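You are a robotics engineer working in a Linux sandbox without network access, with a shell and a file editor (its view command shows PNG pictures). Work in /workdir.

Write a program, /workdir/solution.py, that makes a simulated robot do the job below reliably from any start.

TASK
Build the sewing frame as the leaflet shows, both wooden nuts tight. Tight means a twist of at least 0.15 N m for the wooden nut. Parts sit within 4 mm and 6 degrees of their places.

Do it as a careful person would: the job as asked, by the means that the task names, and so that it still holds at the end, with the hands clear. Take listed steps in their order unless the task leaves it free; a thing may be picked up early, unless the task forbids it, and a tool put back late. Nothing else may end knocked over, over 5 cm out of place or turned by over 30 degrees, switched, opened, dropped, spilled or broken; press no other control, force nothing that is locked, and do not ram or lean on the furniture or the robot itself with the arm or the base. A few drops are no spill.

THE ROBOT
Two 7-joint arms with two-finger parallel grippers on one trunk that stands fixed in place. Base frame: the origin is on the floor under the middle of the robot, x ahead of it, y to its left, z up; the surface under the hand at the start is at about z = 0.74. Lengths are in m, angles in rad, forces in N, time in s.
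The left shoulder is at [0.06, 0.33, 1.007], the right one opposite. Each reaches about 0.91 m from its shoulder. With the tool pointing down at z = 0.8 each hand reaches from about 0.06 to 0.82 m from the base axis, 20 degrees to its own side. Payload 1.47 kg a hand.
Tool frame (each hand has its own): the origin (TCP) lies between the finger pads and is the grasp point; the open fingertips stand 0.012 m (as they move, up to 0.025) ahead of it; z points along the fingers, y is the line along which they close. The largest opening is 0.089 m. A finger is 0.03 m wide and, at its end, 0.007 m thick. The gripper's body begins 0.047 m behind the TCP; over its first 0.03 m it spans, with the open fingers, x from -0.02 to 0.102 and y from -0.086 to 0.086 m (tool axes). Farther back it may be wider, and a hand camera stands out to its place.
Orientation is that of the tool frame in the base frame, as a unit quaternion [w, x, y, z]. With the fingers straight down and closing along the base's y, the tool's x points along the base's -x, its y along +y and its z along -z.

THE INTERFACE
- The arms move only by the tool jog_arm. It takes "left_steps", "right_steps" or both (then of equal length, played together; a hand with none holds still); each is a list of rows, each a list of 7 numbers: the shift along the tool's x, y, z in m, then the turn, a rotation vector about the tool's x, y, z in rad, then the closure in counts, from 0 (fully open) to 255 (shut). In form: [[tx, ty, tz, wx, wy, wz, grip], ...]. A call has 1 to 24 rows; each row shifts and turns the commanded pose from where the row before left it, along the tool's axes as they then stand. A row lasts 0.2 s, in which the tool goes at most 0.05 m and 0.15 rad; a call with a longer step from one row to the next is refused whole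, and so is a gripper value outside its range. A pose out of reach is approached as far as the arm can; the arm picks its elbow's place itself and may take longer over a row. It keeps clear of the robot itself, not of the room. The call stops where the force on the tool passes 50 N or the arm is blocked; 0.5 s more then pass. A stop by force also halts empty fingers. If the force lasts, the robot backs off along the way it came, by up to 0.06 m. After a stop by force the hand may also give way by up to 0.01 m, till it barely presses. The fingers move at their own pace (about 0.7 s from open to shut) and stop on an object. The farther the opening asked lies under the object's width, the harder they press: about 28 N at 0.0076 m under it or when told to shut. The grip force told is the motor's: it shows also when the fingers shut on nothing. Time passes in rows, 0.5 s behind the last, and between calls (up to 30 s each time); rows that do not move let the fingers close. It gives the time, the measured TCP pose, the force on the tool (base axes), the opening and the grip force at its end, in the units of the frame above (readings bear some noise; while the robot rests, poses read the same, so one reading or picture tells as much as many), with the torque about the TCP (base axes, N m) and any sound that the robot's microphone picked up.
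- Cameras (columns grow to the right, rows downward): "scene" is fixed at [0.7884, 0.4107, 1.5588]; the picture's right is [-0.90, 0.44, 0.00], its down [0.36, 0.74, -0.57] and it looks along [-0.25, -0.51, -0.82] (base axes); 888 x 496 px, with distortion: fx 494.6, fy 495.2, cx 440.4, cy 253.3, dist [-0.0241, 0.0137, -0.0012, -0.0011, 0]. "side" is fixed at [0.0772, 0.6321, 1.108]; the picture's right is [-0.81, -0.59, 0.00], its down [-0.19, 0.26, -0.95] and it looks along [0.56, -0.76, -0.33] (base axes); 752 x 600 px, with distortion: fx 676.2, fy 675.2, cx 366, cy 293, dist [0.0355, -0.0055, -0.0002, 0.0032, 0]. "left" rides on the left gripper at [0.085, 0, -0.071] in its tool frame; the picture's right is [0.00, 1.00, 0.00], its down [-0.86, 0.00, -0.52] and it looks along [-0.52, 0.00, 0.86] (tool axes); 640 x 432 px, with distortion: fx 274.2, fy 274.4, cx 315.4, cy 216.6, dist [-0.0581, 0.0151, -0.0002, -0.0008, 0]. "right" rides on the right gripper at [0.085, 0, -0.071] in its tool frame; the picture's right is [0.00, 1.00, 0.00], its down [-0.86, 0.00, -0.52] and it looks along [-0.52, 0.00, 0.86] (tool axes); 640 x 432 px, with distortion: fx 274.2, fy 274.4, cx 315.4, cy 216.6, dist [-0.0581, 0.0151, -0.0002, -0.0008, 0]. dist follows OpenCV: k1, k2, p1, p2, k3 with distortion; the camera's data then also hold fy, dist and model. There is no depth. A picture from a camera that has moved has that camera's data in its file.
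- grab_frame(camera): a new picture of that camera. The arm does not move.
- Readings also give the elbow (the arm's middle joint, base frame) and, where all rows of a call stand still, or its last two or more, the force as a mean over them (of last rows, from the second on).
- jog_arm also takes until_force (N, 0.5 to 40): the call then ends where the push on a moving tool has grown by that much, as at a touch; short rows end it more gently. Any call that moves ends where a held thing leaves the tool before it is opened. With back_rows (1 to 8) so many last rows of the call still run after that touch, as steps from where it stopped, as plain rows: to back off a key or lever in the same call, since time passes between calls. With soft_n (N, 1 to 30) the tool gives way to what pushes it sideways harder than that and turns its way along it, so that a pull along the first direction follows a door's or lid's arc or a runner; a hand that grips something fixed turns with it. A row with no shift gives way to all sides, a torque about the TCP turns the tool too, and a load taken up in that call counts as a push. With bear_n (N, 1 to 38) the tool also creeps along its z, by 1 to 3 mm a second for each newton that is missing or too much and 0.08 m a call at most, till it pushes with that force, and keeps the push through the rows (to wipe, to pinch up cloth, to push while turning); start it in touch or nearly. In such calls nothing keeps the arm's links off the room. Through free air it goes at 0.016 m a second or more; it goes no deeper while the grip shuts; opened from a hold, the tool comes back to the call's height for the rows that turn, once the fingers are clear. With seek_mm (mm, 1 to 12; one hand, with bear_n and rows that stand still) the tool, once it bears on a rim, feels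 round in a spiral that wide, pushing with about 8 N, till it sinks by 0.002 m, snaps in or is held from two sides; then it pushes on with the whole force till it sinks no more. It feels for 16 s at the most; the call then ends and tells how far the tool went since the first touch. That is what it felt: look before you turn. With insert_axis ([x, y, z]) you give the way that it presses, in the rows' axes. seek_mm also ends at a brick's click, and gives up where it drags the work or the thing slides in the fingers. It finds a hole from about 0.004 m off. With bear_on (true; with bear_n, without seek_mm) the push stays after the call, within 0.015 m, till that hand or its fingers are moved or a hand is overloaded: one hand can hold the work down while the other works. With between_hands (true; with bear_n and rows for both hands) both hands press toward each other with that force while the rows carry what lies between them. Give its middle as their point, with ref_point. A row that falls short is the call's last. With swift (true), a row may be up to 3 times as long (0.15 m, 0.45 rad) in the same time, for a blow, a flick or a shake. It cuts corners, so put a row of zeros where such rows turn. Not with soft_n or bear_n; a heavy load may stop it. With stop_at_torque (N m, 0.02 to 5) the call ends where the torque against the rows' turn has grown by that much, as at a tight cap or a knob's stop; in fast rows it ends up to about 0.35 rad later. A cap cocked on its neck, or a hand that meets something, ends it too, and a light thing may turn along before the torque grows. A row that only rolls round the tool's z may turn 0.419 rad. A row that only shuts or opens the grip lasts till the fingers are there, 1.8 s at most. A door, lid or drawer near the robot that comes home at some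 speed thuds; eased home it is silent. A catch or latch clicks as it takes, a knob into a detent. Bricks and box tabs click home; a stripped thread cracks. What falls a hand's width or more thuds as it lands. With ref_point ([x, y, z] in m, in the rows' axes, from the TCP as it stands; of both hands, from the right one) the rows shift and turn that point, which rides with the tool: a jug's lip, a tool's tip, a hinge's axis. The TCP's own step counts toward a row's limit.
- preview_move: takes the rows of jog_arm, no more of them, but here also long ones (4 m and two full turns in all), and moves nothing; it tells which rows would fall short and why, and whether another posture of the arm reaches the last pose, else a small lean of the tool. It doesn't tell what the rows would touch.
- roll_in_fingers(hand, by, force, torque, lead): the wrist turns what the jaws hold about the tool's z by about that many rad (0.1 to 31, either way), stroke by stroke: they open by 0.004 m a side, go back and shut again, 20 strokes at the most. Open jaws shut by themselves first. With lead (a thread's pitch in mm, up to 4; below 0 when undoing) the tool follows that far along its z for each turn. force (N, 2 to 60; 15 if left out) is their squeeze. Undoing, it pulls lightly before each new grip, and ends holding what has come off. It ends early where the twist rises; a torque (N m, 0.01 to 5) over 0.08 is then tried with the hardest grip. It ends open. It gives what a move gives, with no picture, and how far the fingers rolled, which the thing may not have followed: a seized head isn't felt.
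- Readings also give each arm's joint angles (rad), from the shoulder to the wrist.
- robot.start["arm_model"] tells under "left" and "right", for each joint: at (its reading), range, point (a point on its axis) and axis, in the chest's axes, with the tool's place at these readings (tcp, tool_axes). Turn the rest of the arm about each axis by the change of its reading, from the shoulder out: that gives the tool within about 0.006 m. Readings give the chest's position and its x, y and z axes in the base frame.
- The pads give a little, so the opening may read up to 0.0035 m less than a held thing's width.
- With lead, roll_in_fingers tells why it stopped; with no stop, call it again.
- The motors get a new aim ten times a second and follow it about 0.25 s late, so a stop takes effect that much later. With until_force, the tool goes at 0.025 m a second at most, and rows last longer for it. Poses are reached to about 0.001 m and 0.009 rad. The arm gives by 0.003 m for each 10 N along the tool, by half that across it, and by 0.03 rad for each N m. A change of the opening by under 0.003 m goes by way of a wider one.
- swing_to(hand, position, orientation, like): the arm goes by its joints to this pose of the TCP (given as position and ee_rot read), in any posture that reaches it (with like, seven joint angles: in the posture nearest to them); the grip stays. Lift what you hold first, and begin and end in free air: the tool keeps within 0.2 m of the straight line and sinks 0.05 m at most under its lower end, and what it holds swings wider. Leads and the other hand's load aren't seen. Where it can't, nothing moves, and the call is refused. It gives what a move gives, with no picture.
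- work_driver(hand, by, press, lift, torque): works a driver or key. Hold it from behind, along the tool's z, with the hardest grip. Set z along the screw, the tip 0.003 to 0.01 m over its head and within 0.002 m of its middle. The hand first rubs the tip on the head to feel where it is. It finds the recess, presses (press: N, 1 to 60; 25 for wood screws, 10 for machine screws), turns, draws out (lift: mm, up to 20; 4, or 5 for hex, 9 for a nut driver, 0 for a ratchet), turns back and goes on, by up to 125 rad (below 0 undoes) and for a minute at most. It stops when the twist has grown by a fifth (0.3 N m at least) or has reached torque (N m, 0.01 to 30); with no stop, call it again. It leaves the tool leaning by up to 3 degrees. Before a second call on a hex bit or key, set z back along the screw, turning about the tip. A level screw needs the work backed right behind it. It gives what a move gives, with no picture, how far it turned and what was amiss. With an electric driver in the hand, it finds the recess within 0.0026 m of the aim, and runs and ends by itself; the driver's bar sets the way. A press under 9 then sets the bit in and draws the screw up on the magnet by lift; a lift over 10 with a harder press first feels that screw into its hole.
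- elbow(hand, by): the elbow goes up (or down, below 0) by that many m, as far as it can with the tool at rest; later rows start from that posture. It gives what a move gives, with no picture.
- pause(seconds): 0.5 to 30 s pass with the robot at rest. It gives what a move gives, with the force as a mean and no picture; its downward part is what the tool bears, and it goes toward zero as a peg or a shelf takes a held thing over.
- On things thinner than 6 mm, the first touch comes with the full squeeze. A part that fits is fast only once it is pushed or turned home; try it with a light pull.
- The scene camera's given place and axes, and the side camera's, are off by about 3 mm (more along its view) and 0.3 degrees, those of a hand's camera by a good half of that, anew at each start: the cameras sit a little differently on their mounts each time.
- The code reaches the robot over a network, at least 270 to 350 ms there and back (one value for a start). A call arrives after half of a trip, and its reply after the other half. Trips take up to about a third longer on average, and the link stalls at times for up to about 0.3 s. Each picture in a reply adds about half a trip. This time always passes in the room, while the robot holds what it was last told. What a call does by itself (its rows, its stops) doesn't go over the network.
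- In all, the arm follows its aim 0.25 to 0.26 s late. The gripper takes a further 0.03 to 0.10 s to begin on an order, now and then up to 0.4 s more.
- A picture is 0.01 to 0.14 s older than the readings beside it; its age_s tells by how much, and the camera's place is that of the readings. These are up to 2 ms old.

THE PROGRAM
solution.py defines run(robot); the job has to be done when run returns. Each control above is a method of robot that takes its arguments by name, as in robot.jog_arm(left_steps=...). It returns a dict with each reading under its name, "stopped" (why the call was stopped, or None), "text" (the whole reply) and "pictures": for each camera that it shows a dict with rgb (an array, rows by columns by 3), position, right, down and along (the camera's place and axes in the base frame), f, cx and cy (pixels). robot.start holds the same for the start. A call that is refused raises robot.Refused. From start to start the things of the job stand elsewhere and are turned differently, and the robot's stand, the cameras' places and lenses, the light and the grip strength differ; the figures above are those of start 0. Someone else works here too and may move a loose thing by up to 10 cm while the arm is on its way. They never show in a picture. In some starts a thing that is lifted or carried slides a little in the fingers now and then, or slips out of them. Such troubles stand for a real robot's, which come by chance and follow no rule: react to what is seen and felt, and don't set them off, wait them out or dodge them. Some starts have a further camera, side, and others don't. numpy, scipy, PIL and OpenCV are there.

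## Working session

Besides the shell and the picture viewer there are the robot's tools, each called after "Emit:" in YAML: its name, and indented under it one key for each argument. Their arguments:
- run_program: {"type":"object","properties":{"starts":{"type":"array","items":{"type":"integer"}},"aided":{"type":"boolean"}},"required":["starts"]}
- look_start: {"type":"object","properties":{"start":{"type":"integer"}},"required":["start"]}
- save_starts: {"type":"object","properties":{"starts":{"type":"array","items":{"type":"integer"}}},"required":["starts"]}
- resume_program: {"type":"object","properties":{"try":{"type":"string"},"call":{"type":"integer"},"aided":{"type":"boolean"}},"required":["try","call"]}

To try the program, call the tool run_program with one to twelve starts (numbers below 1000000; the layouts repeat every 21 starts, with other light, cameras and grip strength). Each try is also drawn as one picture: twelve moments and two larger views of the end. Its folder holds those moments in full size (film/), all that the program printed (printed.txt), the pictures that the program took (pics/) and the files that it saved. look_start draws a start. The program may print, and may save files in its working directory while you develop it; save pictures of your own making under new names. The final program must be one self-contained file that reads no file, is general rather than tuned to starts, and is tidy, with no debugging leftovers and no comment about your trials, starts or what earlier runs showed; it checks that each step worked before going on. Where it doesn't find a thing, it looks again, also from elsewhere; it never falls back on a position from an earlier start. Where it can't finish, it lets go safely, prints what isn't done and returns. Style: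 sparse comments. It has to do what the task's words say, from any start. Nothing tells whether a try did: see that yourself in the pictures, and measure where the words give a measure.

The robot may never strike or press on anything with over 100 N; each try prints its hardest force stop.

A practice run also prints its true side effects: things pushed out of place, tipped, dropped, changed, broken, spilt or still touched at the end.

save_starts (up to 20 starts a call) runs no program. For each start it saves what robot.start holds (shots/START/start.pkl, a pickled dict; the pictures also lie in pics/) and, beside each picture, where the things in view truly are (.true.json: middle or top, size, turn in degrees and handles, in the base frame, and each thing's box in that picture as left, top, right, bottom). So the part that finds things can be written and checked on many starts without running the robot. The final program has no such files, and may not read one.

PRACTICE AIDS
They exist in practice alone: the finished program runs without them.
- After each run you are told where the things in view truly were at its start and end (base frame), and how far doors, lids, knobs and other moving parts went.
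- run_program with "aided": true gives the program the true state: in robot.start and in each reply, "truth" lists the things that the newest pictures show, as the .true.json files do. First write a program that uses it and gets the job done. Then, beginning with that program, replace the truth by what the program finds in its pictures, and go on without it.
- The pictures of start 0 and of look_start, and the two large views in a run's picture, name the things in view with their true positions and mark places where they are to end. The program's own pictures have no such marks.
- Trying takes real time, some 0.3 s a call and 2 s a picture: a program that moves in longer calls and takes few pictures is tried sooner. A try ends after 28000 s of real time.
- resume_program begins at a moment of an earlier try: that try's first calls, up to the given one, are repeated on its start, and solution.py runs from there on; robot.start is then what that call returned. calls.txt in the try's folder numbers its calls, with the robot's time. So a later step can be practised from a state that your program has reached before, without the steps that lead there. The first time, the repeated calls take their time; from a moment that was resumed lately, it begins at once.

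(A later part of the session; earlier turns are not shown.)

```bash
cd /workdir; ls; wc -l src/*.py; cat mk.sh lg.sh
```

```text
dev.py
exp.py
exp1.py
exp2.py
exp3.py
exp4.py
geo.py
lg.sh
lib0.py
mk.sh
pics
rs.py
runs
shots
solution.py
src
start0
t1.py
t10.py
t11.py
t12.py
t2.py
t3.py
t4.py
t5.py
t6.py
t7.py
t8.py
t9.py
tr.py
v
  203 src/a_geom.py
  226 src/b_fit.py
  128 src/c_find.py
  185 src/d_arm.py
   92 src/e_grip.py
  141 src/f_hand.py
  225 src/g_job.py
  260 src/h_build.py
   97 src/z_dev.py
 1557 total
#!/bin/bash
# mk.sh: development build; mk.sh final: the clean file
cd /workdir
if [ "$1" = final ]; then cat src/[a-y]_*.py > solution.py; else cat src/[a-z]_*.py > solution.py; fi
python -c "import ast;ast.parse(open('solution.py').read())"
#!/bin/bash
# compact log: drop plain travel rows
grep -v "^    mount\|^    =" runs/$1*/log.txt | grep -v "^  #[0-9]* t[0-9]* jog_ . n[0-9]*  \[[^|]*q7 [-0-9.]* *$" | sed 's/true-belief/e/; s/q3 [-0-9.]* q7 [-0-9.]*//; s/the force on the tool changed by as much as was asked.*/touch/' | cut -c1-${2:-200}
```

```bash
cd /workdir; cat src/a_geom.py src/b_fit.py
```

```text
"""Builds the sewing frame: gate strip, keys, uprights, crossbar, nuts, cord pegs.

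The parts are found with the hand cameras by fitting their models to picture edges.
Grips and paths are searched in a collision model of the arms and the table.
"""
import itertools
from collections import namedtuple

import cv2
import numpy as np
from scipy import linalg, ndimage, optimize
from scipy.spatial.transform import Rotation

MM = 0.001
TABLE = 0.74
HANDS = ("left", "right")
X, Y, Z = np.eye(3)


# ---------------------------------------------------------------- poses

def unit(v):
    return v / (np.linalg.norm(v, axis=-1, keepdims=True) + 1e-12)


def rotation(vector):
    return Rotation.from_rotvec(vector).as_matrix()


def rotvec(matrix):
    return Rotation.from_matrix(matrix).as_rotvec()


def pose(position=(0, 0, 0), axes=None):
    T = np.eye(4)
    T[:3, 3] = position
    if axes is not None:
        T[:3, :3] = axes
    return T


def level(x, y, z, yaw=0.0):
    return pose((x, y, z), rotation(Z * yaw))


def inverse(T):
    return pose(-T[:3, :3].T @ T[:3, 3], T[:3, :3].T)


def carry(T, points):
    return points @ T[:3, :3].T + T[:3, 3]


def shifted(T, shift):
    return pose(T[:3, 3] + shift, T[:3, :3])


def twisted(T, twist, pivot):
    turn = rotation(twist[3:])
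    return pose(pivot + turn @ (T[:3, 3] - pivot) + twist[:3], turn @ T[:3, :3])


def yaw_of(T):
    return np.arctan2(T[1, 0], T[0, 0])


def lean_of(T):
    return np.arccos(np.clip(T[2, 2], -1, 1))


def wrap(angle, period=2 * np.pi):
    return (angle + period / 2) % period - period / 2


def tool_axes(yaw, lean=0.0, roll=0.0):
    """Fingers down, the camera toward yaw; lean swings the fingertips that way."""
    return rotation(Z * yaw) @ rotation(-Y * lean) @ rotation(X * roll) @ np.diag([1.0, -1, -1])


# ---------------------------------------------------------------- part models (mm)

FACETS = 20


def ring(radius, z, x=0.0, y=0.0, sides=FACETS):
    a = 2 * np.pi * np.arange(sides) / sides
    return np.c_[x + radius * np.cos(a), y + radius * np.sin(a), np.full(sides, z)] * MM


def oblong(length, width, z, x=0.0, y=0.0):
    signs = np.array([[1, 1], [-1, 1], [-1, -1], [1, -1]]) / 2
    return np.c_[signs * [length, width] + [x, y], np.full(4, z)] * MM


def box(length, width, low, high, x=0.0, y=0.0):
    return oblong(length, width, low, x, y), oblong(length, width, high, x, y)


def lathe(*profile):
    return [(ring(*a), ring(*b)) for a, b in zip(profile, profile[1:]) if a[1] != b[1]]


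class Shape:
    """Convex solids, each between two rings of corners, and the rims of holes in the top."""

    def __init__(self, solids, holes=(), spacing=2.0):
        self.solids = solids
        self.holes = holes
        self.corners = np.vstack([np.vstack(s) for s in solids])
        self.middle = (self.corners.min(0) + self.corners.max(0)) / 2
        self.size = np.ptp(self.corners, axis=0)
        self.planes = np.zeros((len(solids), FACETS + 2, 4))
        edges = []
        for k, (low, high) in enumerate(solids):
            sides = unit(np.cross(np.roll(low, -1, 0) - low, high - low))
            normals = np.vstack([sides, -Z, Z])
            offsets = np.einsum("ij,ij->i", normals, np.vstack([low, low[0], high[0]]))
            self.planes[k] = np.resize(np.c_[normals, offsets], (FACETS + 2, 4))
            for i, side in enumerate(sides):
                edges += [(low[i - 1], low[i], sides[i - 1], -Z, 0), (high[i - 1], high[i], sides[i - 1], Z, 1),
                          (low[i], high[i], sides[i - 1], side, int(len(low) < FACETS))]
        edges += [(rim[i - 1], rim[i], Z, Z, 2) for rim in holes for i in range(len(rim))]
        rows = []
        for a, b, one, other, crease in edges:
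            n = max(1, round(np.linalg.norm(b - a) / (spacing * MM)))
            rows += [np.r_[a + (b - a) * (i + 0.5) / n, unit(b - a), one, other, crease] for i in range(n)]
        self.edges = np.array(rows)


SOCKETS = [(-115, -22), (115, -22)]
KEY_SLOTS = [(-55, -10), (0, -10), (55, -10)]
GATE_SLOT = (0, -45)
PEG_HOLES = [(-55, 0), (0, 0), (55, 0)]
STUD_HOLES = [(-115, 0), (115, 0)]
KEY_STORE = [(0, -110), (0, -66), (0, -22)]

SHAPES = {
    "bed": Shape([box(280, 130, 0, 30)],
                 [oblong(161.5, 15.5, 30, *GATE_SLOT)] + [oblong(19.5, 19.5, 30, *p) for p in SOCKETS]
                 + [oblong(27.5, 6.5, 30, *p) for p in KEY_SLOTS], 5),
    "crossbar": Shape([box(274, 30, 0, 16)],
                      [ring(6.7, 16, *p, 12) for p in STUD_HOLES] + [ring(4.5, 16, *p, 12) for p in PEG_HOLES], 4),
    "peg block": Shape([box(52, 270, 0, 34)], [ring(5.2, 34, 0, y, 10) for y in (22, 66, 110)], 5),
    "upright block": Shape([box(60, 140, 0, 30)], [oblong(20, 20, 30, 0, y) for y in (-40, 40)], 5),
    "book": Shape([box(52, 74, 0, 18)], spacing=4),
    "leaflet": Shape([(oblong(420, 2, 0, 0, -95), oblong(420, 2, 265, 0, 95))], spacing=8),
    "strip": Shape([box(160, 14, 0, 22)], spacing=3),
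    "key": Shape([box(26, 5, 18, 38), box(8, 5, 0, 18, -9), box(8, 5, 0, 18, 9)], spacing=1),
    "nut": Shape([(ring(20, 0, sides=8), ring(20, 14, sides=8))], [ring(6.3, 14)], 1.5),
    "peg": Shape(lathe((2.6, 0), (4, 3), (4, 26), (8, 26), (8, 42), (5, 46)), spacing=1.5),
    "tenon": Shape([box(17.3, 17.3, 1, 22)] + lathe((13.7, 22), (13.7, 30)), spacing=1),
    "stud": Shape(lathe((5.3, 0), (5.3, 15), (4.6, 18)), spacing=1),
    "upright": Shape([box(17.5, 17.5, 0, 22)] + lathe((13.8, 22), (13.8, 30), (10.8, 35), (10.8, 130), (14.8, 136),
                                                      (14.8, 142), (5.3, 142), (5.3, 173), (4.6, 176))),
}


class Part:
    def __init__(self, kind, T, shape=None):
        self.kind = kind
        self.T = T
        self.shape = shape or SHAPES[kind]
        self.seat = None
        self.merit = 0.0

    @property
    def middle(self):
        return carry(self.T, self.shape.middle)

    def planes(self):
        normals = self.shape.planes[..., :3] @ self.T[:3, :3].T
        return normals, self.shape.planes[..., 3] + normals @ self.T[:3, 3]

    def distance(self, points):
        """Distance of points from the surface (a lower bound near corners), below 0 inside."""
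        normals, offsets = self.planes()
        return (points @ normals.reshape(-1, 3).T - offsets.ravel()).reshape(
            *points.shape[:-1], *offsets.shape).max(-1).min(-1)

    def hides(self, eye, points, grow):
        normals, offsets = self.planes()
        room = offsets + grow - normals @ eye
        pace = ((points - eye) @ normals.reshape(-1, 3).T).reshape(-1, *offsets.shape)
        t = room / np.where(np.abs(pace) < 1e-12, 1e-12, pace)
        enter = np.where(pace < 0, t, 0).max(-1)
        leave = np.where(pace >= 0, t, 1).min(-1)
        return (enter < np.minimum(leave, 1)).any(-1)


def fingertip(gap):
    """How far the fingertips stand ahead of the TCP."""
    return np.sqrt(0.055 ** 2 - (gap / 2 - 0.009) ** 2) - 0.030


def finger_shape(gap):
    tip, half = fingertip(gap) / MM, gap / 2 / MM
    solids = [box(50, 110, -100, -44)]
    for s in (-1, 1):
        solids += [box(31, 4, tip - 38, tip, 0, s * (half + 2)),
                   (oblong(20, 12, tip - 38, 0, s * (half + 6)), oblong(18, 7, tip - 4, 0, s * (half + 3.5))),
                   (oblong(30, 40 + half / 2, tip - 72, 0, s * (20 + half * 0.75)),
                    oblong(30, 20, tip - 38, 0, s * (half + 11)))]
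    return Shape(solids, spacing=100)


# ---------------------------------------------------------------- pictures and edge fitting

# Against the table's grey: ranges of log(R/G), log(G/B), redness beyond yellowness, and log brightness.
BEECH = (0.09, 0.32), (0.2, 0.9), (-0.05, 0.14), (-0.6, 9)
RED = (0.28, 9), (0.1, 9), (0.22, 9), (-1.4, 9)
IVORY = (0.0, 0.13), (0.11, 0.32), (-0.06, 0.04), (-0.2, 9)
COLOURS = {"bed": BEECH, "crossbar": BEECH, "peg block": BEECH, "upright block": BEECH, "strip": RED, "nut": RED,
           "peg": IVORY, "book": IVORY,
           "upright": ((0.28, 0.65), (0.35, 1.6), (-0.1, 0.24), (-1.8, -0.25)),
           "key": ((0.08, 0.5), (0.4, 9), (-9, -0.06), (-1.5, 9))}


class View:
    """A picture with its camera. Hand cameras share a mount correction that calibrate() learns."""

    def __init__(self, picture, mount, fingers=None):
        self.rgb = picture["rgb"].astype(np.float32)
        axes = Rotation.from_matrix(np.c_[picture["right"], picture["down"], picture["along"]]).as_matrix()
        self.given = pose(picture["position"], axes)
        self.focal = np.array([picture["f"], picture.get("fy", picture["f"])])
        self.centre = np.array([picture["cx"], picture["cy"]])
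        self.lens = np.asarray(picture.get("dist", np.zeros(5)), float)
        self.mount = mount
        self.fingers = fingers
        r, g, b = cv2.split(cv2.GaussianBlur(self.rgb, (0, 0), 0.7))
        self.features = cv2.merge([0.3 * r + 0.5 * g + 0.2 * b, 1.3 * (r - b), 1.3 * (r - 2 * g + b)])
        self.tones = np.log(cv2.merge([(r + 8) / (g + 8), (g + 8) / (b + 8), g + 8]))
        self.tones -= self.table_tone().astype(np.float32)

    def table_tone(self):
        x, y = np.mgrid[0.2:0.9:0.005, -0.4:0.4:0.005]
        pixels = self.project(np.stack([x, y, np.full_like(x, TABLE)], -1))
        tones = self.sample(self.tones, pixels)[self.inside(pixels)]
        tones = tones[(tones[:, 0] < 0.23) & (tones[:, 1] < 0.22) & (tones[:, 2] > 4.1)]
        if len(tones) < 40:
            return np.array([0.08, 0.07, 4.9])
        grey = np.percentile(tones, 40, axis=0)
        for width in (0.06, 0.04):
            away = np.linalg.norm(tones[:, :2] - grey[:2], axis=1)
            grey = np.median(tones[away <= max(width, away.min())], axis=0)
        return grey

    def match(self, kind, points):
        """How well the picture's colour at the points fits a kind of part, from 0 to 1."""
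        red, yellow, light = np.moveaxis(self.sample(self.tones, self.project(points)), -1, 0)
        fits = 1.0
        for value, soft, (low, high) in zip((red, yellow, red - 0.35 * yellow, light), (0.05, 0.06, 0.06, 0.3),
                                            COLOURS[kind]):
            fits = fits * np.clip(1 + np.minimum(value - low, high - value) / soft, 0, 1)
        return fits

    @property
    def T(self):
        return self.given @ self.mount

    @property
    def eye(self):
        return self.T[:3, 3]

    def project(self, points):
        T = self.T
        local = (points - T[:3, 3]) @ T[:3, :3]
        flat = np.clip(local[..., :2] / np.maximum(local[..., 2:], 1e-3), -2.5, 2.5)
        x, y = flat[..., 0], flat[..., 1]
        k1, k2, p1, p2, k3 = self.lens
        rr = x * x + y * y
        gain = 1 + rr * (k1 + rr * (k2 + rr * k3))
        bent = np.stack([x * gain + 2 * p1 * x * y + p2 * (rr + 2 * x * x),
                         y * gain + p1 * (rr + 2 * y * y) + 2 * p2 * x * y], -1)
        return np.where(local[..., 2:] > 0.01, bent * self.focal + self.centre, -1e3)

    def inside(self, pixels, border=3):
        size = np.array(self.rgb.shape[1::-1])
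        return ((pixels > border) & (pixels < size - 1 - border)).all(-1)

    def sample(self, image, pixels):
        flat = pixels.reshape(-1, pixels.shape[-2], 2).astype(np.float32)
        values = cv2.remap(image, flat, None, cv2.INTER_LINEAR, borderMode=cv2.BORDER_REPLICATE)
        return values.reshape(pixels.shape[:-1] + image.shape[2:])

    def sees(self, points, covers, grow=1.5 * MM):
        seen = self.inside(self.project(points))
        for cover in [*covers, *([self.fingers] if self.fingers else [])]:
            if seen.any() and self.near_rays(cover, points[seen]):
                seen[seen] = ~cover.hides(self.eye, points[seen], grow)
        return seen

    def near_rays(self, part, points):
        rays, to = points - self.eye, part.middle - self.eye
        t = np.clip(rays @ to / (rays * rays).sum(1), 0, 1)
        return np.linalg.norm(rays * t[:, None] - to, axis=1).min() < np.linalg.norm(part.shape.size) / 2 + 3 * MM


class Edges:
    """The edges of a part that a view should show, and the picture's contrast across them."""
    STEP = 0.5

    def __init__(self, view, part, covers, reach):
        self.view, self.part = view, part
        table, R = part.shape.edges, part.T[:3, :3]
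        points = carry(part.T, table[:, :3])
        sight = unit(view.eye - points)
        one, other = (((table[:, k:k + 3] @ R.T) * sight).sum(1) for k in (6, 9))
        outline = (one > 0) != (other > 0)
        sliver = (table[:, 11] < -0.9) & (one < 0.15) & (other < 0)
        keep = (outline & ~sliver) | ((table[:, 12] > 0) & (other > 0.1) & (one > np.where(table[:, 11] > 0.9, 0, 0.1)))
        keep[keep] = ~part.hides(view.eye, points[keep], -0.15 * MM)
        keep[keep] = view.sees(points[keep], [c for c in covers if c is not part])
        self.outline, self.rim = outline[keep], table[keep, 12] == 2
        points, along = points[keep], table[keep, 3:6] @ R.T
        self.pixels = view.project(points)
        tangent = view.project(points + along * MM) - self.pixels
        spacing = np.linalg.norm(tangent, axis=1)
        tangent = unit(tangent)
        self.normal = tangent[:, ::-1] * [1, -1]
        self.weight = np.where(self.outline, 1.0, np.where(self.rim, 0.7, 0.4)) * np.minimum(spacing, 1)
        self.offsets = np.arange(-reach, reach + 0.1, self.STEP)
        self.points = points
        if not len(points):
            self.contrast = np.zeros((0, len(self.offsets)))
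            return
        line = np.arange(-reach - 1, reach + 1.1, self.STEP)
        grid = self.pixels[:, None] + line[:, None] * self.normal[:, None]
        left, centre, right = (view.sample(view.features, grid + k * tangent[:, None]) for k in (-1.2, 0, 1.2))
        profile = (left + centre + right) / 3
        across = np.linalg.norm(profile[:, 4:] - profile[:, :-4], axis=-1)
        astray = np.linalg.norm(left - right, axis=-1)[:, 2:-2] / 1.2
        scale = np.maximum(profile[..., 0].max(1, keepdims=True), 60)
        self.contrast = np.maximum(across - 0.5 * astray, 0) / scale

    def slopes(self, moves, pivot):
        """Pixels across each edge for a unit of each twist."""
        flows = moves[:, None, :3] + np.cross(moves[:, None, 3:], self.points - pivot)
        return (((self.view.project(self.points + 1e-4 * flows) - self.pixels) * self.normal).sum(-1) / 1e-4).T

    def nearest(self, sigma):
        """Offset to the likeliest picture edge, and how much it is worth."""
        c = self.contrast
        peak = np.zeros_like(c, bool)
        peak[:, 1:-1] = (c[:, 1:-1] >= c[:, :-2]) & (c[:, 1:-1] > c[:, 2:])
        merit = peak * c * np.exp(-0.5 * (self.offsets / sigma) ** 2)
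        rows, best = np.arange(len(c)), np.clip(merit.argmax(1), 1, len(self.offsets) - 2)
        a, b, d = (c[rows, best + k] for k in (-1, 0, 1))
        offset = self.offsets[best] + self.STEP * np.clip(0.5 * (a - d) / (a - 2 * b + d - 1e-9), -1, 1)
        return offset, peak[rows, best] * b * b / (b * b + 0.04 ** 2)


def moves(shifts=(), turns=()):
    """Twists that a fit may use: (direction, likely error) pairs of shifts and of turns."""
    return np.array([np.r_[d * s, 0, 0, 0] for d, s in shifts] + [np.r_[0, 0, 0, d * s] for d, s in turns])


def on_table(shift, turn=0.0):
    return moves([(X, shift), (Y, shift)], [(Z, turn)] if turn else [])


def snap(part, views, covers, freedom, pivot):
    """Tries all poses within the first three twists and takes the one with most edge contrast."""
    freedom = freedom[:3]
    probes = [Edges(v, part, covers, 1) for v in views]
    reaches = [np.abs(e.slopes(freedom, pivot)).max(0, initial=0) for e in probes]
    steps = np.clip(np.ceil(np.max(reaches, 0) / 1.2), 1, 14 if len(freedom) > 2 else 40).astype(int)
    grid = np.array(list(itertools.product(*[np.linspace(-1, 1, 2 * n + 1) for n in steps])), np.float32)
    score = np.zeros(len(grid))
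    for view, reach in zip(views, reaches):
        e = Edges(view, part, covers, int(min(reach.sum() + 2, 70)))
        pick = slice(None, None, 1 + len(e.points) // 250)
        if len(e.points):
            merit = ndimage.maximum_filter1d(e.contrast[pick] / (e.contrast[pick] + 0.1), 3)
            merit = (merit - merit.mean(1, keepdims=True)) * e.weight[pick, None] * pick.step
            at = (e.slopes(freedom, pivot)[pick].astype(np.float32) @ grid.T - e.offsets[0]) / e.STEP
            at = np.clip(np.rint(at).astype(np.int32), 0, merit.shape[1] - 1)
            score += np.take_along_axis(merit, at, 1).sum(0)
    score -= 0.04 * score.max() * (grid ** 2).sum(1)
    part.T = twisted(part.T, grid[score.argmax()] @ freedom, pivot)


def fit(part, views, covers, freedom, pivot=None):
    """Moves a part onto its picture edges. Returns the share of them that was met, in the worst direction."""
    pivot = part.middle if pivot is None else pivot
    snap(part, views, covers, freedom, pivot)
    total, prior = np.zeros(len(freedom)), 4 * np.eye(len(freedom))
    for sigma in (2.5, 1.8, 1.3, 1.0, 1.0):
        A, b, met, due = prior, -prior @ total, prior, prior
        for view in views:
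            e = Edges(view, part, covers, 5)
            offset, worth = e.nearest(1.5 * sigma)
            weight = e.weight * worth / (1 + (offset / (0.7 * sigma)) ** 2) ** 2
            J = e.slopes(freedom, pivot)
            A, b = A + J.T @ (J * weight[:, None]), b + J.T @ (weight * offset)
            telling = J.T * e.weight * (e.outline | e.rim)
            met, due = met + telling * worth * (np.abs(offset) < 1.5) @ J, due + telling @ J
        step = np.linalg.solve(A, b)
        total += step
        part.T = twisted(part.T, step @ freedom, pivot)
    return linalg.eigvalsh(met, due)[0]


def calibrate(parts, views, covers):
    """Fits level parts and the mounts of the cameras that saw them, all at once."""
    mounts = list({id(v.mount): v.mount for v in views}.values())
    errors = np.array([2 * MM, 2 * MM, 4 * MM] + [0.004] * 3)
    freedom = on_table(0.02, 0.1)
    size = 6 * len(mounts) + 3 * len(parts)
    for sigma in (3.0, 2.5, 2.0, 1.5, 1.2, 1.0, 1.0):
        A, b = np.eye(size) * 4, np.zeros(size)
        for m, mount in enumerate(mounts):
            b[6 * m:6 * m + 6] = -4 * np.r_[mount[:3, 3], rotvec(mount[:3, :3])] / errors
        for view, (k, part) in itertools.product(views, enumerate(parts)):
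            e = Edges(view, part, covers, 7)
            offset, worth = e.nearest(1.5 * sigma)
            weight = e.weight * worth / (1 + (offset / (0.7 * sigma)) ** 2) ** 2
            axes = view.T[:3, :3].T
            m = next(i for i, mount in enumerate(mounts) if mount is view.mount)
            J = np.zeros((len(offset), size))
            J[:, 6 * m:6 * m + 6] = -e.slopes(moves(zip(axes, errors[:3]), zip(axes, errors[3:])), view.eye)
            J[:, 6 * len(mounts) + 3 * k:][:, :3] = e.slopes(freedom, part.middle)
            A, b = A + J.T @ (J * weight[:, None]), b + J.T @ (weight * offset)
        step = np.linalg.solve(A, b)
        for m, mount in enumerate(mounts):
            change = step[6 * m:6 * m + 6] * errors
            mount[:] = mount @ pose(change[:3], rotation(change[3:]))
        for k, part in enumerate(parts):
            part.T = twisted(part.T, step[6 * len(mounts) + 3 * k:][:3] @ freedom, part.middle)
```

```bash
cd /workdir; cat src/c_find.py src/d_arm.py src/e_grip.py
```

```text
# ---------------------------------------------------------------- finding parts

LIKELY, SURE = 0.36, 0.55
ROUND = ("nut", "upright", "peg")
LYING = {"peg": Y * 1.45, "upright": Y * np.pi / 2, "key": X * np.pi / 2, "strip": X * np.pi / 2,
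         "crossbar": X * np.pi / 2}


def resting(kind, lying, floor):
    """The part's pose on a surface, with its middle over the origin."""
    shape = SHAPES[kind]
    R = rotation(LYING[kind] if lying else np.zeros(3))
    return pose(np.r_[-(R @ shape.middle)[:2], floor - (shape.corners @ R[2]).min()], R)


def colour_spots(kind, rest, views, area, count):
    """Poses over an area where the pictures show the part's colour, with other colours around it."""
    part, pitch = Part(kind, rest), 3 * MM
    x, y = np.mgrid[area[0, 0]:area[1, 0]:pitch, area[0, 1]:area[1, 1]:pitch]
    corners = carry(rest, part.shape.corners)
    heights = corners[:, 2].min() + np.ptp(corners[:, 2]) * np.array([0.35, 0.65, 0.87])
    maps = []
    for z in heights:
        points = np.stack([x, y, np.full_like(x, z)], -1)
        seen = [v.inside(v.project(points)) for v in views]
        for view, mask in zip(views, seen):
            if view.fingers:
                coarse = view.fingers.hides(view.eye, points[::4, ::4].reshape(-1, 3), 0).reshape(x[::4, ::4].shape)
                mask &= ~np.kron(coarse, np.ones((4, 4), bool))[:len(x), :x.shape[1]]
        maps.append(np.float32(sum(v.match(kind, points) * s for v, s in zip(views, seen)) / (sum(seen) + 0.4)))
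    radius = np.linalg.norm(corners[:, :2], axis=1).max()
    period = 2 * np.pi if lean_of(rest) > 1 else np.pi * (kind not in ROUND)
    yaws = np.arange(0, period + 1e-9, min(0.4, 0.008 / radius))
    reach = int(radius / pitch) + 4
    u, v = np.mgrid[-reach:reach + 1, -reach:reach + 1] * pitch
    sections = [np.float32(part.distance(np.stack([u, v, np.full_like(u, z)], -1)) < pitch / 3) for z in heights]
    kernels = []
    for inside in sections:
        around = cv2.dilate(inside, np.ones((7, 7))) - cv2.dilate(inside, np.ones((3, 3)))
        kernels.append((inside / max(inside.sum(), 1) - 0.6 * around / max(around.sum(), 1)) / len(heights))
    best, turn = np.full(x.shape, -1.0), np.zeros(x.shape)
    for yaw in yaws:
        warp = cv2.getRotationMatrix2D((reach, reach), np.degrees(yaw), 1)
        score = sum(cv2.filter2D(m, -1, cv2.warpAffine(k, warp, k.shape), borderType=cv2.BORDER_CONSTANT)
                    for m, k in zip(maps, kernels))
        best, turn = np.maximum(best, score), np.where(score > best, yaw, turn)
    peaks = np.argwhere((best == ndimage.maximum_filter(best, 7)) & (best > 0.12))
    peaks = sorted(map(tuple, peaks), key=lambda at: -best[at])
    return [level(x[at], y[at], 0, turn[at]) @ rest for at in peaks[:count]]


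def core_points(part):
    return carry(part.T, np.vstack([0.7 * (a[::max(1, len(a) // 4)] * (1 - t) + b[::max(1, len(a) // 4)] * t)
                                    + 0.3 * (a.mean(0) * (1 - t) + b.mean(0) * t)
                                    for a, b in part.shape.solids for t in (0.3, 0.6, 0.85)]))


def likeness(part, views, covers):
    """How well the views bear the part out (0 to 1), and in about how many views it shows."""
    tally, shown, points = np.zeros((3, 2)), 0.0, core_points(part)
    for view in views:
        e = Edges(view, part, covers, 3)
        offset, worth = e.nearest(1.5)
        hits = np.c_[e.weight * worth * (np.abs(offset) < 1.3), e.weight]
        tally[:2] += hits[e.outline].sum(0), hits[e.rim].sum(0)
        seen = view.sees(points, [c for c in covers if c is not part])
        if seen.any() and part.kind in COLOURS:
            tally[2] += view.match(part.kind, points[seen]).sum(), seen.sum()
        shown += seen.mean()
    outline = tally[0, 0] / max(tally[0, 1], 8)
    holes, colour = (tally[1:, 0] + 1e-6) / (tally[1:, 1] + 1e-6)
    return outline * (0.6 + 0.4 * holes) * (0.4 + 0.6 * colour), shown


def settle(part, views, covers, shift):
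    """Fits a part that rests on something."""
    turn = min(0.45, 2 * shift / part.shape.size.max() + 0.02)
    standing = lean_of(part.T) < 0.5
    fit(part, views, covers, on_table(shift, 0 if standing and part.kind == "peg" else turn))
    if not standing and len(views) > 1:
        across = unit(np.cross(part.T[:3, part.shape.size.argmax()], Z))
        for _ in range(2):
            fit(part, views, covers, moves([(Z, shift), (across, shift)], [(across, 2 * turn)]))
            fit(part, views, covers, on_table(shift / 2, turn / 2))
    elif part.kind == "peg" and len(views) > 1 and any(c.distance(part.middle) < 0.012 for c in covers if c is not part):
        fit(part, views, covers, moves([(X, 0.005), (Y, 0.005), (Z, 0.01)], [(X, 0.06), (Y, 0.06)]))


def overlaps(part, others):
    points = core_points(part)
    return any((other.distance(points) < -MM).mean() > 0.6 or other.distance(part.middle) < -2 * MM for other in others)


def find(kind, count, views, known, area, rests):
    """Up to count further parts of a kind, the likeliest first. rests holds (lying, floor) pairs."""
    found = []
    for lying, floor in rests:
        spots = colour_spots(kind, resting(kind, lying, floor), views, area, 25)
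        fresh = (T for T in spots if not overlaps(Part(kind, T), known + [p for p in found if p.merit > SURE]))
        for T in itertools.islice(fresh, 3 * count + 3):
            twins = [Part(kind, T)]
            if kind in ("bed", "peg block") or (lying and kind in ("peg", "upright", "key")):
                twins.append(Part(kind, twisted(T, np.r_[0, 0, 0, Z * np.pi], twins[0].middle)))
            for twin in twins:
                settle(twin, views, known, 7 * MM + 0.08 * twin.shape.size[2] * (not lying))
                merit, shown = likeness(twin, views, known)
                twin.merit = merit * min(1, 0.55 + 0.25 * shown)
            ranked, found = sorted(found + twins, key=lambda part: -part.merit), []
            for part in ranked:
                if part.merit > LIKELY and not overlaps(part, known + found):
                    found.append(part)
            if len(found) >= count and found[count - 1].merit > SURE:
                return found[:count]
    return found[:count]


def find_leaflet(views, known, bed):
    """The leaflet stands behind the work and faces the robot."""
    candidates = []
    for dx, dy in itertools.product((0.21, 0.26, 0.31), (-0.12, -0.06, 0, 0.06, 0.12)):
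        part = Part("leaflet", level(bed.middle[0] + dx, bed.middle[1] + dy, TABLE, -np.pi / 2))
        for shift in (0.035, 0.008):
            fit(part, views, known, on_table(shift, 2 * shift))
        part.merit = likeness(part, views, known)[0]
        candidates.append(part)
    return max(candidates, key=lambda part: part.merit)


# ---------------------------------------------------------------- arms, free room and paths

def way_poses(ways):
    """A way point is x, y, z, the tool's tilt about x and y, and the yaw toward its camera."""
    ways = np.reshape(ways, (-1, 6))
    T = np.tile(np.eye(4), (len(ways), 1, 1))
    T[:, :3, :3] = rotation(ways[:, 3:] * [1, 1, 0]) @ rotation(ways[:, 3:] * Z) @ np.diag([1.0, -1, -1])
    T[:, :3, 3] = ways[:, :3]
    return T


def hand_balls(gap):
    tip, half = fingertip(gap) / MM, gap / 2 / MM
    balls = [(90, 0, -78, 20), (62, 0, -100, 17), (-47, 0, -97, 27), (0, 0, -120, 47), (0, 0, -175, 48)]
    for s in (-1, 1):
        balls += [(x, s * (half + 3.5 + z / 12), tip - z, 4 + z / 20) for x in (-11, 0, 11) for z in (4, 14, 26)]
        balls += [(0, s * (half + 7), tip - 42, 16), (0, s * (half + 24), tip - 60, 18), (0, s * 22, -80, 33)]
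    return np.array(balls) * MM


def part_balls(part, T):
    size = part.shape.size
    long = size.argmax()
    radius = np.linalg.norm(np.delete(size, long)) / 2
    span = max(size[long] / 2 - radius / 2, 0)
    along = np.linspace(-span, span, 2 + int(1.2 * span / radius))
    centres = carry(T, part.shape.middle + along[:, None] * np.eye(3)[long])
    return np.c_[centres, np.full(len(along), radius)]


def block_of(part):
    if part.kind == "leaflet":
        return part.T @ pose((0, 0.04, 0.105), rotation(X * 0.945)), np.array([0.22, 0.175, 0.06])
    return part.T @ pose(part.shape.middle), part.shape.size / 2


def block_between(low, high):
    return pose(np.add(low, high) / 2), np.subtract(high, low) / 2


def clearance(centres, radii, blocks):
    """Free room between each set of balls and each block."""
    points = np.ascontiguousarray(centres.reshape(-1, 3).T, np.float32)
    room = np.empty((len(centres), len(blocks)))
    for k, (T, half) in enumerate(blocks):
        back = inverse(T).astype(np.float32)
        out = np.maximum(np.abs(back[:3, :3] @ points + back[:3, 3:]) - half[:, None].astype(np.float32), 0)
        room[:, k] = (np.sqrt((out * out).sum(0)).reshape(len(centres), -1) - radii).min(1)
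    return room


class Arm:
    """Kinematics of an arm that keeps its elbow up, and the search for its paths."""
    LINKS = np.array([(1, 3, 0.0, 75), (1, 3, 0.25, 80), (1, 3, 0.5, 75), (1, 3, 1.0, 90), (3, 5, 0.3, 80),
                      (3, 5, 0.55, 70), (3, 5, 0.8, 60), (3, 5, 1.0, 65), (5, 6, 0.7, 60)])

    def __init__(self, name, start):
        model = start["arm_model"][name]
        chest = pose(start["chest position"], np.array(start["chest axes"]).T)
        self.rest, self.limits = np.array(model["at"]), np.array(model["range"])
        self.pivots = carry(chest, np.array(model["point"]))
        self.axes = unit(np.array(model["axis"]) @ chest[:3, :3].T)
        self.tool = chest @ pose(model["tcp"], np.array(model["tool_axes"]).T)
        self.shoulder = self.pivots[1]
        self.span = np.linalg.norm(self.pivots[[1, 5]] - self.pivots[3], axis=1).sum()

    def chain(self, q):
        R, shift, pivots, axes = np.tile(np.eye(3), (len(q), 1, 1)), 0, [], []
        for i in range(7):
            pivots.append(R @ self.pivots[i] + shift)
            axes.append(R @ self.axes[i])
            R = R @ rotation((q[:, i] - self.rest[i])[:, None] * self.axes[i])
            shift = pivots[-1] - R @ self.pivots[i]
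        return R @ self.tool[:3, 3] + shift, R @ self.tool[:3, :3], np.stack(pivots, 1), np.stack(axes, 1)

    def bearing(self, points):
        return np.arctan2(points[..., 1] - self.shoulder[1], points[..., 0] - self.shoulder[0])

    def ways(self, poses):
        z, x = poses[:, :3, 2], poses[:, :3, 0]
        tilt = unit(np.cross(z, Z)) * np.arccos(np.clip(-z[:, 2:], -1, 1))
        x = Rotation.from_rotvec(-tilt).apply(x)
        bearing = self.bearing(poses[:, :3, 3] - 0.2 * z)
        return np.c_[poses[:, :3, 3], tilt[:, :2], bearing + wrap(np.arctan2(x[:, 1], x[:, 0]) - bearing)]

    def joints(self, poses):
        bearing = self.bearing(poses[:, :3, 3] - 0.2 * poses[:, :3, 2])
        q = np.tile([0, 0.1, 0, 1.6, 0, 1.2, 0], (len(poses), 1))
        q[:, 0], q[:, 6] = bearing * self.axes[0, 2], self.ways(poses)[:, 5] - bearing
        q[:, 6] *= -self.axes[6] @ self.tool[:3, 2]
        miss, busy = np.ones(len(q)), np.arange(len(q))
        for _ in range(14):
            tcp, R, pivots, axes = self.chain(q[busy])
            error = np.c_[poses[busy, :3, 3] - tcp, 0.3 * rotvec(poses[busy, :3, :3] @ R.transpose(0, 2, 1))]
            miss[busy] = np.linalg.norm(error, axis=1)
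            J = np.concatenate([np.cross(axes, tcp[:, None] - pivots), 0.3 * axes], 2)
            J[:, 2] = 0
            step = (J @ np.linalg.solve(J.transpose(0, 2, 1) @ J + 1e-4 * np.eye(6), error[..., None]))[..., 0]
            q[busy] += step / np.maximum(1, 2 * np.abs(step).max(1, keepdims=True))
            busy = busy[miss[busy] > 2 * MM]
            if not len(busy):
                break
        return q, miss

    def link_balls(self, pivots):
        a, b = self.LINKS[:, :2].astype(int).T
        return pivots[:, a] + (pivots[:, b] - pivots[:, a]) * self.LINKS[:, 2:3], self.LINKS[:, 3] * MM

    def blocks(self, q, T, gap):
        """The arm and its hand as obstacles for the other arm."""
        centres, radii = self.link_balls(self.chain(q[None])[2])
        pieces = [block_between((-0.075, -0.06, -0.23), (0.11, 0.06, -0.05)),
                  block_between((-0.02, -gap / 2 - 0.045, -0.07), (0.02, gap / 2 + 0.045, 0.026))]
        return ([block_between(c - 0.85 * r, c + 0.85 * r) for c, r in zip(centres[0], radii)]
                + [(T @ piece, half) for piece, half in pieces])

    def judge(self, poses, balls, blocks):
        """For each pose the joints' strain (100 or more where it can't be held) and the room to each block."""
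        q, miss = self.joints(poses)
        pivots = self.chain(q)[2]
        wrist = pivots[:, 5] - self.shoulder
        reach, out = np.linalg.norm(wrist, axis=1), np.linalg.norm(wrist[:, :2], axis=1)
        slack = np.minimum(q - self.limits[:, 0], self.limits[:, 1] - q).min(1)
        used = np.stack([(reach - self.span + 0.05) / 0.044, (0.24 - reach) / 0.07, (0.16 - out) / 0.09,
                         (0.35 - slack) / 0.27, (np.abs(q[:, 6]) - 1.5) / 1.1, (0.55 - q[:, 5]) / 0.35,
                         (np.abs(q[:, 4]) - 0.9) / 0.6])
        excess = np.maximum(used.max(0) - 1, 0) + np.maximum(miss / (3 * MM) - 1, 0) / 10
        strain = (np.clip(used, 0, 1) ** 2).sum(0) + 100 * (excess > 0) + 100 * excess
        centres, radii = self.link_balls(pivots)
        hand = (poses[:, :3, :3] @ balls[:, :3].T).transpose(0, 2, 1) + poses[:, None, :3, 3]
        return strain, clearance(np.concatenate([hand, centres], 1), np.r_[balls[:, 3], radii], blocks)

    def trace(self, paths, count):
        """Evenly spaced way points along each path of corners."""
        legs = np.diff(paths, axis=1)
        marks = np.cumsum(np.linalg.norm(legs * [1, 1, 1, 0.25, 0.25, 0.12], axis=-1) + 1e-6, 1)
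        ways = [[np.interp(np.linspace(0, m[-1], count), np.r_[0, m], column) for column in path.T]
                for path, m in zip(paths, marks)]
        return np.transpose(ways, (0, 2, 1)), marks[:, -1]

    def price(self, paths, count, balls, blocks):
        ways, length = self.trace(paths, count)
        strain, room = self.judge(way_poses(ways), balls, blocks)
        strain, room = strain.reshape(-1, count), room.min(1).reshape(-1, count)
        gone = np.linspace(0, 1, count) * length[:, None]
        need = np.minimum(np.minimum(room[:, :1] + 0.2 * gone, room[:, -1:] + 0.2 * gone[:, ::-1]) - 1.5 * MM, 0.014)
        strain = np.where(gone < 0.08, np.minimum(strain, np.where(strain[:, :1] >= 100, 1, np.inf)), strain)
        faults = (room < need) * (1 + 30 * (need - room)) + (strain >= 100) * strain / 100
        discomfort = 6 * np.exp(-np.maximum(room, 0) / 0.018) + 0.7 * np.minimum(strain, 2)
        return length * (1 + discomfort.mean(1)) + 10 * faults.any(1) + 20 * faults.mean(1), ways, room

    def path(self, start, goal, balls, blocks, random):
        """Poses, one for each row, from start to goal; None where no free path is found."""
        a, b = self.ways(np.array([start, goal]))
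        top = max(a[2], b[2])
        paths = [[a, a + (b - a) * t + np.r_[0, 0, up * (top - a[2]) + h, 0, 0, 0],
                  b + (a - b) * t + np.r_[0, 0, up * (top - b[2]) + h, 0, 0, 0], b]
                 for t, up, h in [(0.3, 0, 0)] + [(t, 1, h) for t in (0, 0.2) for h in (0, 0.04, 0.09, 0.15, 0.22)]]
        paths, spread = np.array(paths), np.array([0.08, 0.08, 0.06, 0.25, 0.25, 0.3])
        count = 12 + int(np.linalg.norm(b[:3] - a[:3]) / 0.025) + int(abs(b[5] - a[5]) / 0.2)
        for attempt in range(12):
            prices = self.price(paths, count, balls, blocks)[0]
            best = paths[np.argsort(prices)[:5]]
            price, ways, room = self.price(best[:1], 4 * count, balls, blocks)
            length = self.trace(best[:1], 2)[1][0]
            if price[0] < 10 and (attempt > 2 or price[0] < 1.7 * length + 0.25):
                return self.rows(ways[0], room[0])
            count += 6 * (prices.min() < 10 <= price[0])
            paths = np.repeat(best, 8, 0)
            noise = random.normal(size=(40, 2, 6)) + random.normal(size=(40, 1, 6))
            paths[:, 1:3] += noise * spread * random.choice([0.15, 0.4, 1.0], (40, 1, 1))
            paths[::8] = best
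        return None

    @staticmethod
    def rows(ways, room):
        steps = np.diff(ways, axis=0)
        turn = np.linalg.norm(steps[:, 3:5], axis=1) + np.abs(steps[:, 5])
        shift = np.linalg.norm(steps[:, :3], axis=1)
        effort = np.maximum(np.maximum(shift / 0.04, turn / 0.13), (shift + 0.1 * turn) / np.maximum(room[1:], 0.015))
        marks = np.r_[0, np.cumsum(effort + 1e-6)]
        ends = np.linspace(0, marks[-1], int(marks[-1]) + 2)[1:]
        return way_poses(np.transpose([np.interp(ends, marks, column) for column in ways.T]))


# ---------------------------------------------------------------- choosing grips

RISE = 0.05
SLIDE = 0.012
LEANS = np.radians([0, 10, -10, 20, -20, 30, -30, 40, -40, 50, -50, 60, -60, 70, -70])
PAD_SPOTS = sorted(itertools.product(range(-10, 11, 2), range(2, 20)), key=lambda s: 0.5 * abs(s[0]) - s[1])
AROUND = np.arange(24) * np.pi / 12

# count: how many; base, seats: what it goes on and where (mm); depth: how far it goes in; turns: its like turns;
# pinch, floor: height of the grip and the fingertips' lowest; sides: (camera's yaw, width, cost); lean: the most.
Recipe = namedtuple("Recipe", "base seats depth turns pinch floor sides lean")
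RECIPES = {
    "strip": Recipe("bed", [(*GATE_SLOT, 18)], 12, AROUND[::12], 18, 13.5, [(a, 14, 0) for a in AROUND[::12]], 0.6),
    "key": Recipe("bed", [(*p, 14) for p in KEY_SLOTS], 16, AROUND[::12], 30, 20,
                  [(a, 5, 0) for a in AROUND[::12]] + [(a, 26, 0.5) for a in AROUND[6::12]], 1.1),
    "upright": Recipe("bed", [(*p, 8) for p in SOCKETS], 22, AROUND[::6], 160, 144, [(a, 11, 0) for a in AROUND], 0.6),
    "crossbar": Recipe("bed", [(0, -22, 150)], 36, AROUND[::12], 9, 2, [(a, 30, 0) for a in AROUND[::12]], 0.6),
    "nut": Recipe("crossbar", [(*p, 16) for p in STUD_HOLES], 18, AROUND, 8, 2.5,
                  [(a + np.pi / 8, 39, 0) for a in AROUND[::3]], 0.0),
    "peg": Recipe("crossbar", [(*p, -10) for p in PEG_HOLES], 26, AROUND, 35, 28.5, [(a, 16, 0) for a in AROUND], 1.1),
}
Grip = namedtuple("Grip", "T width lean cost")
Plan = namedtuple("Plan", "cost hand part grip seat")


def opening(width):
    return width + 0.014


def grips(part):
    """Tool poses, in the part's frame, that pinch it with the fingertips clear of what it stands in."""
    recipe, up = RECIPES[part.kind], part.T[2, :3]
    sides, lying = recipe.sides, up[2] < 0.5
    if lying and part.kind in ("peg", "upright"):
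        sides = [(np.arctan2(up[1], up[0]) + a, *sides[0][1:]) for a in (0, np.pi)]
    ground = (part.shape.corners @ up).min() + 1.5 * MM
    spots = np.array([(x, 0, z) for x, z in PAD_SPOTS]) * MM
    for (yaw, width, cost), lean in itertools.product(sides, LEANS if lying else LEANS[:9]):
        R = tool_axes(yaw, lean)
        if abs(R[:, 1] @ up) > 0.3 or R[:, 2] @ up > -0.5:
            continue
        tips = Z * recipe.pinch * MM + spots @ R.T
        corners = tips + np.array([-15 * MM, 15 * MM])[:, None, None] * R[:, 0]
        clear = (corners[..., 2].min(0) >= recipe.floor * MM) & ((corners @ up).min(0) >= ground)
        if clear.any():
            T = pose(tips[clear.argmax()] - fingertip(width * MM) * R[:, 2], R)
            yield Grip(T, width * MM, abs(lean), cost + (lean / 0.5) ** 2 + (1 + R[:, 2] @ up) * lying * 4)


def stance_cost(arm, poses, gap, blocks, rise=RISE):
    """Cost of going straight down to each pose from above; 100 or more where that can't be done."""
    stack = np.array([poses] * 3)
    stack[:, :, 2, 3] += np.array([0, rise / 2, rise])[:, None]
    strain, room = arm.judge(stack.reshape(-1, 4, 4), hand_balls(gap), blocks)
    strain, room = strain.reshape(3, -1).max(0), room.reshape(3, len(poses), -1).min(0)
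    tops = np.array([T[2, 3] + np.abs(T[2, :3]) @ half for T, half in blocks])
    beside = tops > (poses[:, 2, 3] + fingertip(gap) * poses[:, 2, 2] - 0.015 * np.abs(poses[:, 2, 0]))[:, None]
    crowding = (4 * np.exp(-np.maximum(room, 0) / 0.009) * beside).sum(1)
    return strain + crowding + 100 * (room < np.where(beside, 2 * MM, 0.5 * MM)).any(1)


def plan_move(hand, part, seats, blocks, lean):
    """The best way for one hand to take a part to each of the seats (None where there is none)."""
    options = [g for g in grips(part) if g.lean <= lean + 1e-6]
    costs = np.array([g.cost for g in options])
    for width in {g.width for g in options}:
        alike = np.array([g.width == width for g in options])
        poses = np.array([part.T @ g.T for g in options])[alike]
        costs[alike] += stance_cost(hand.arm, poses, opening(width), blocks)
    turns = [level(0, 0, 0, a) for a in RECIPES[part.kind].turns]
    plans = []
    for seat in seats:
        best, tried = None, set()
        for k in np.argsort(costs):
            grip = options[k]
            if costs[k] >= (best.cost if best else 50):
                break
            sort = grip.width, round(grip.T[2, 0], 2), round(yaw_of(grip.T) / AROUND[1] + 0.1) % (24 // len(turns))
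            if sort in tried:
                continue
            tried.add(sort)
            likes = [seat @ turn for turn in turns]
            poses = np.array([like @ grip.T for like in likes])
            swing = np.abs(hand.arm.ways(poses)[:, 5] - hand.arm.ways((part.T @ grip.T)[None])[0, 5])
            total = costs[k] + stance_cost(hand.arm, poses, opening(grip.width), blocks) + 0.1 * swing
            total += np.linalg.norm(seat[:3, 3] - part.T[:3, 3])
            if total.min() < (best.cost if best else 50):
                best = Plan(total.min(), hand, part, grip, likes[total.argmin()])
        plans.append(best)
    return plans
```

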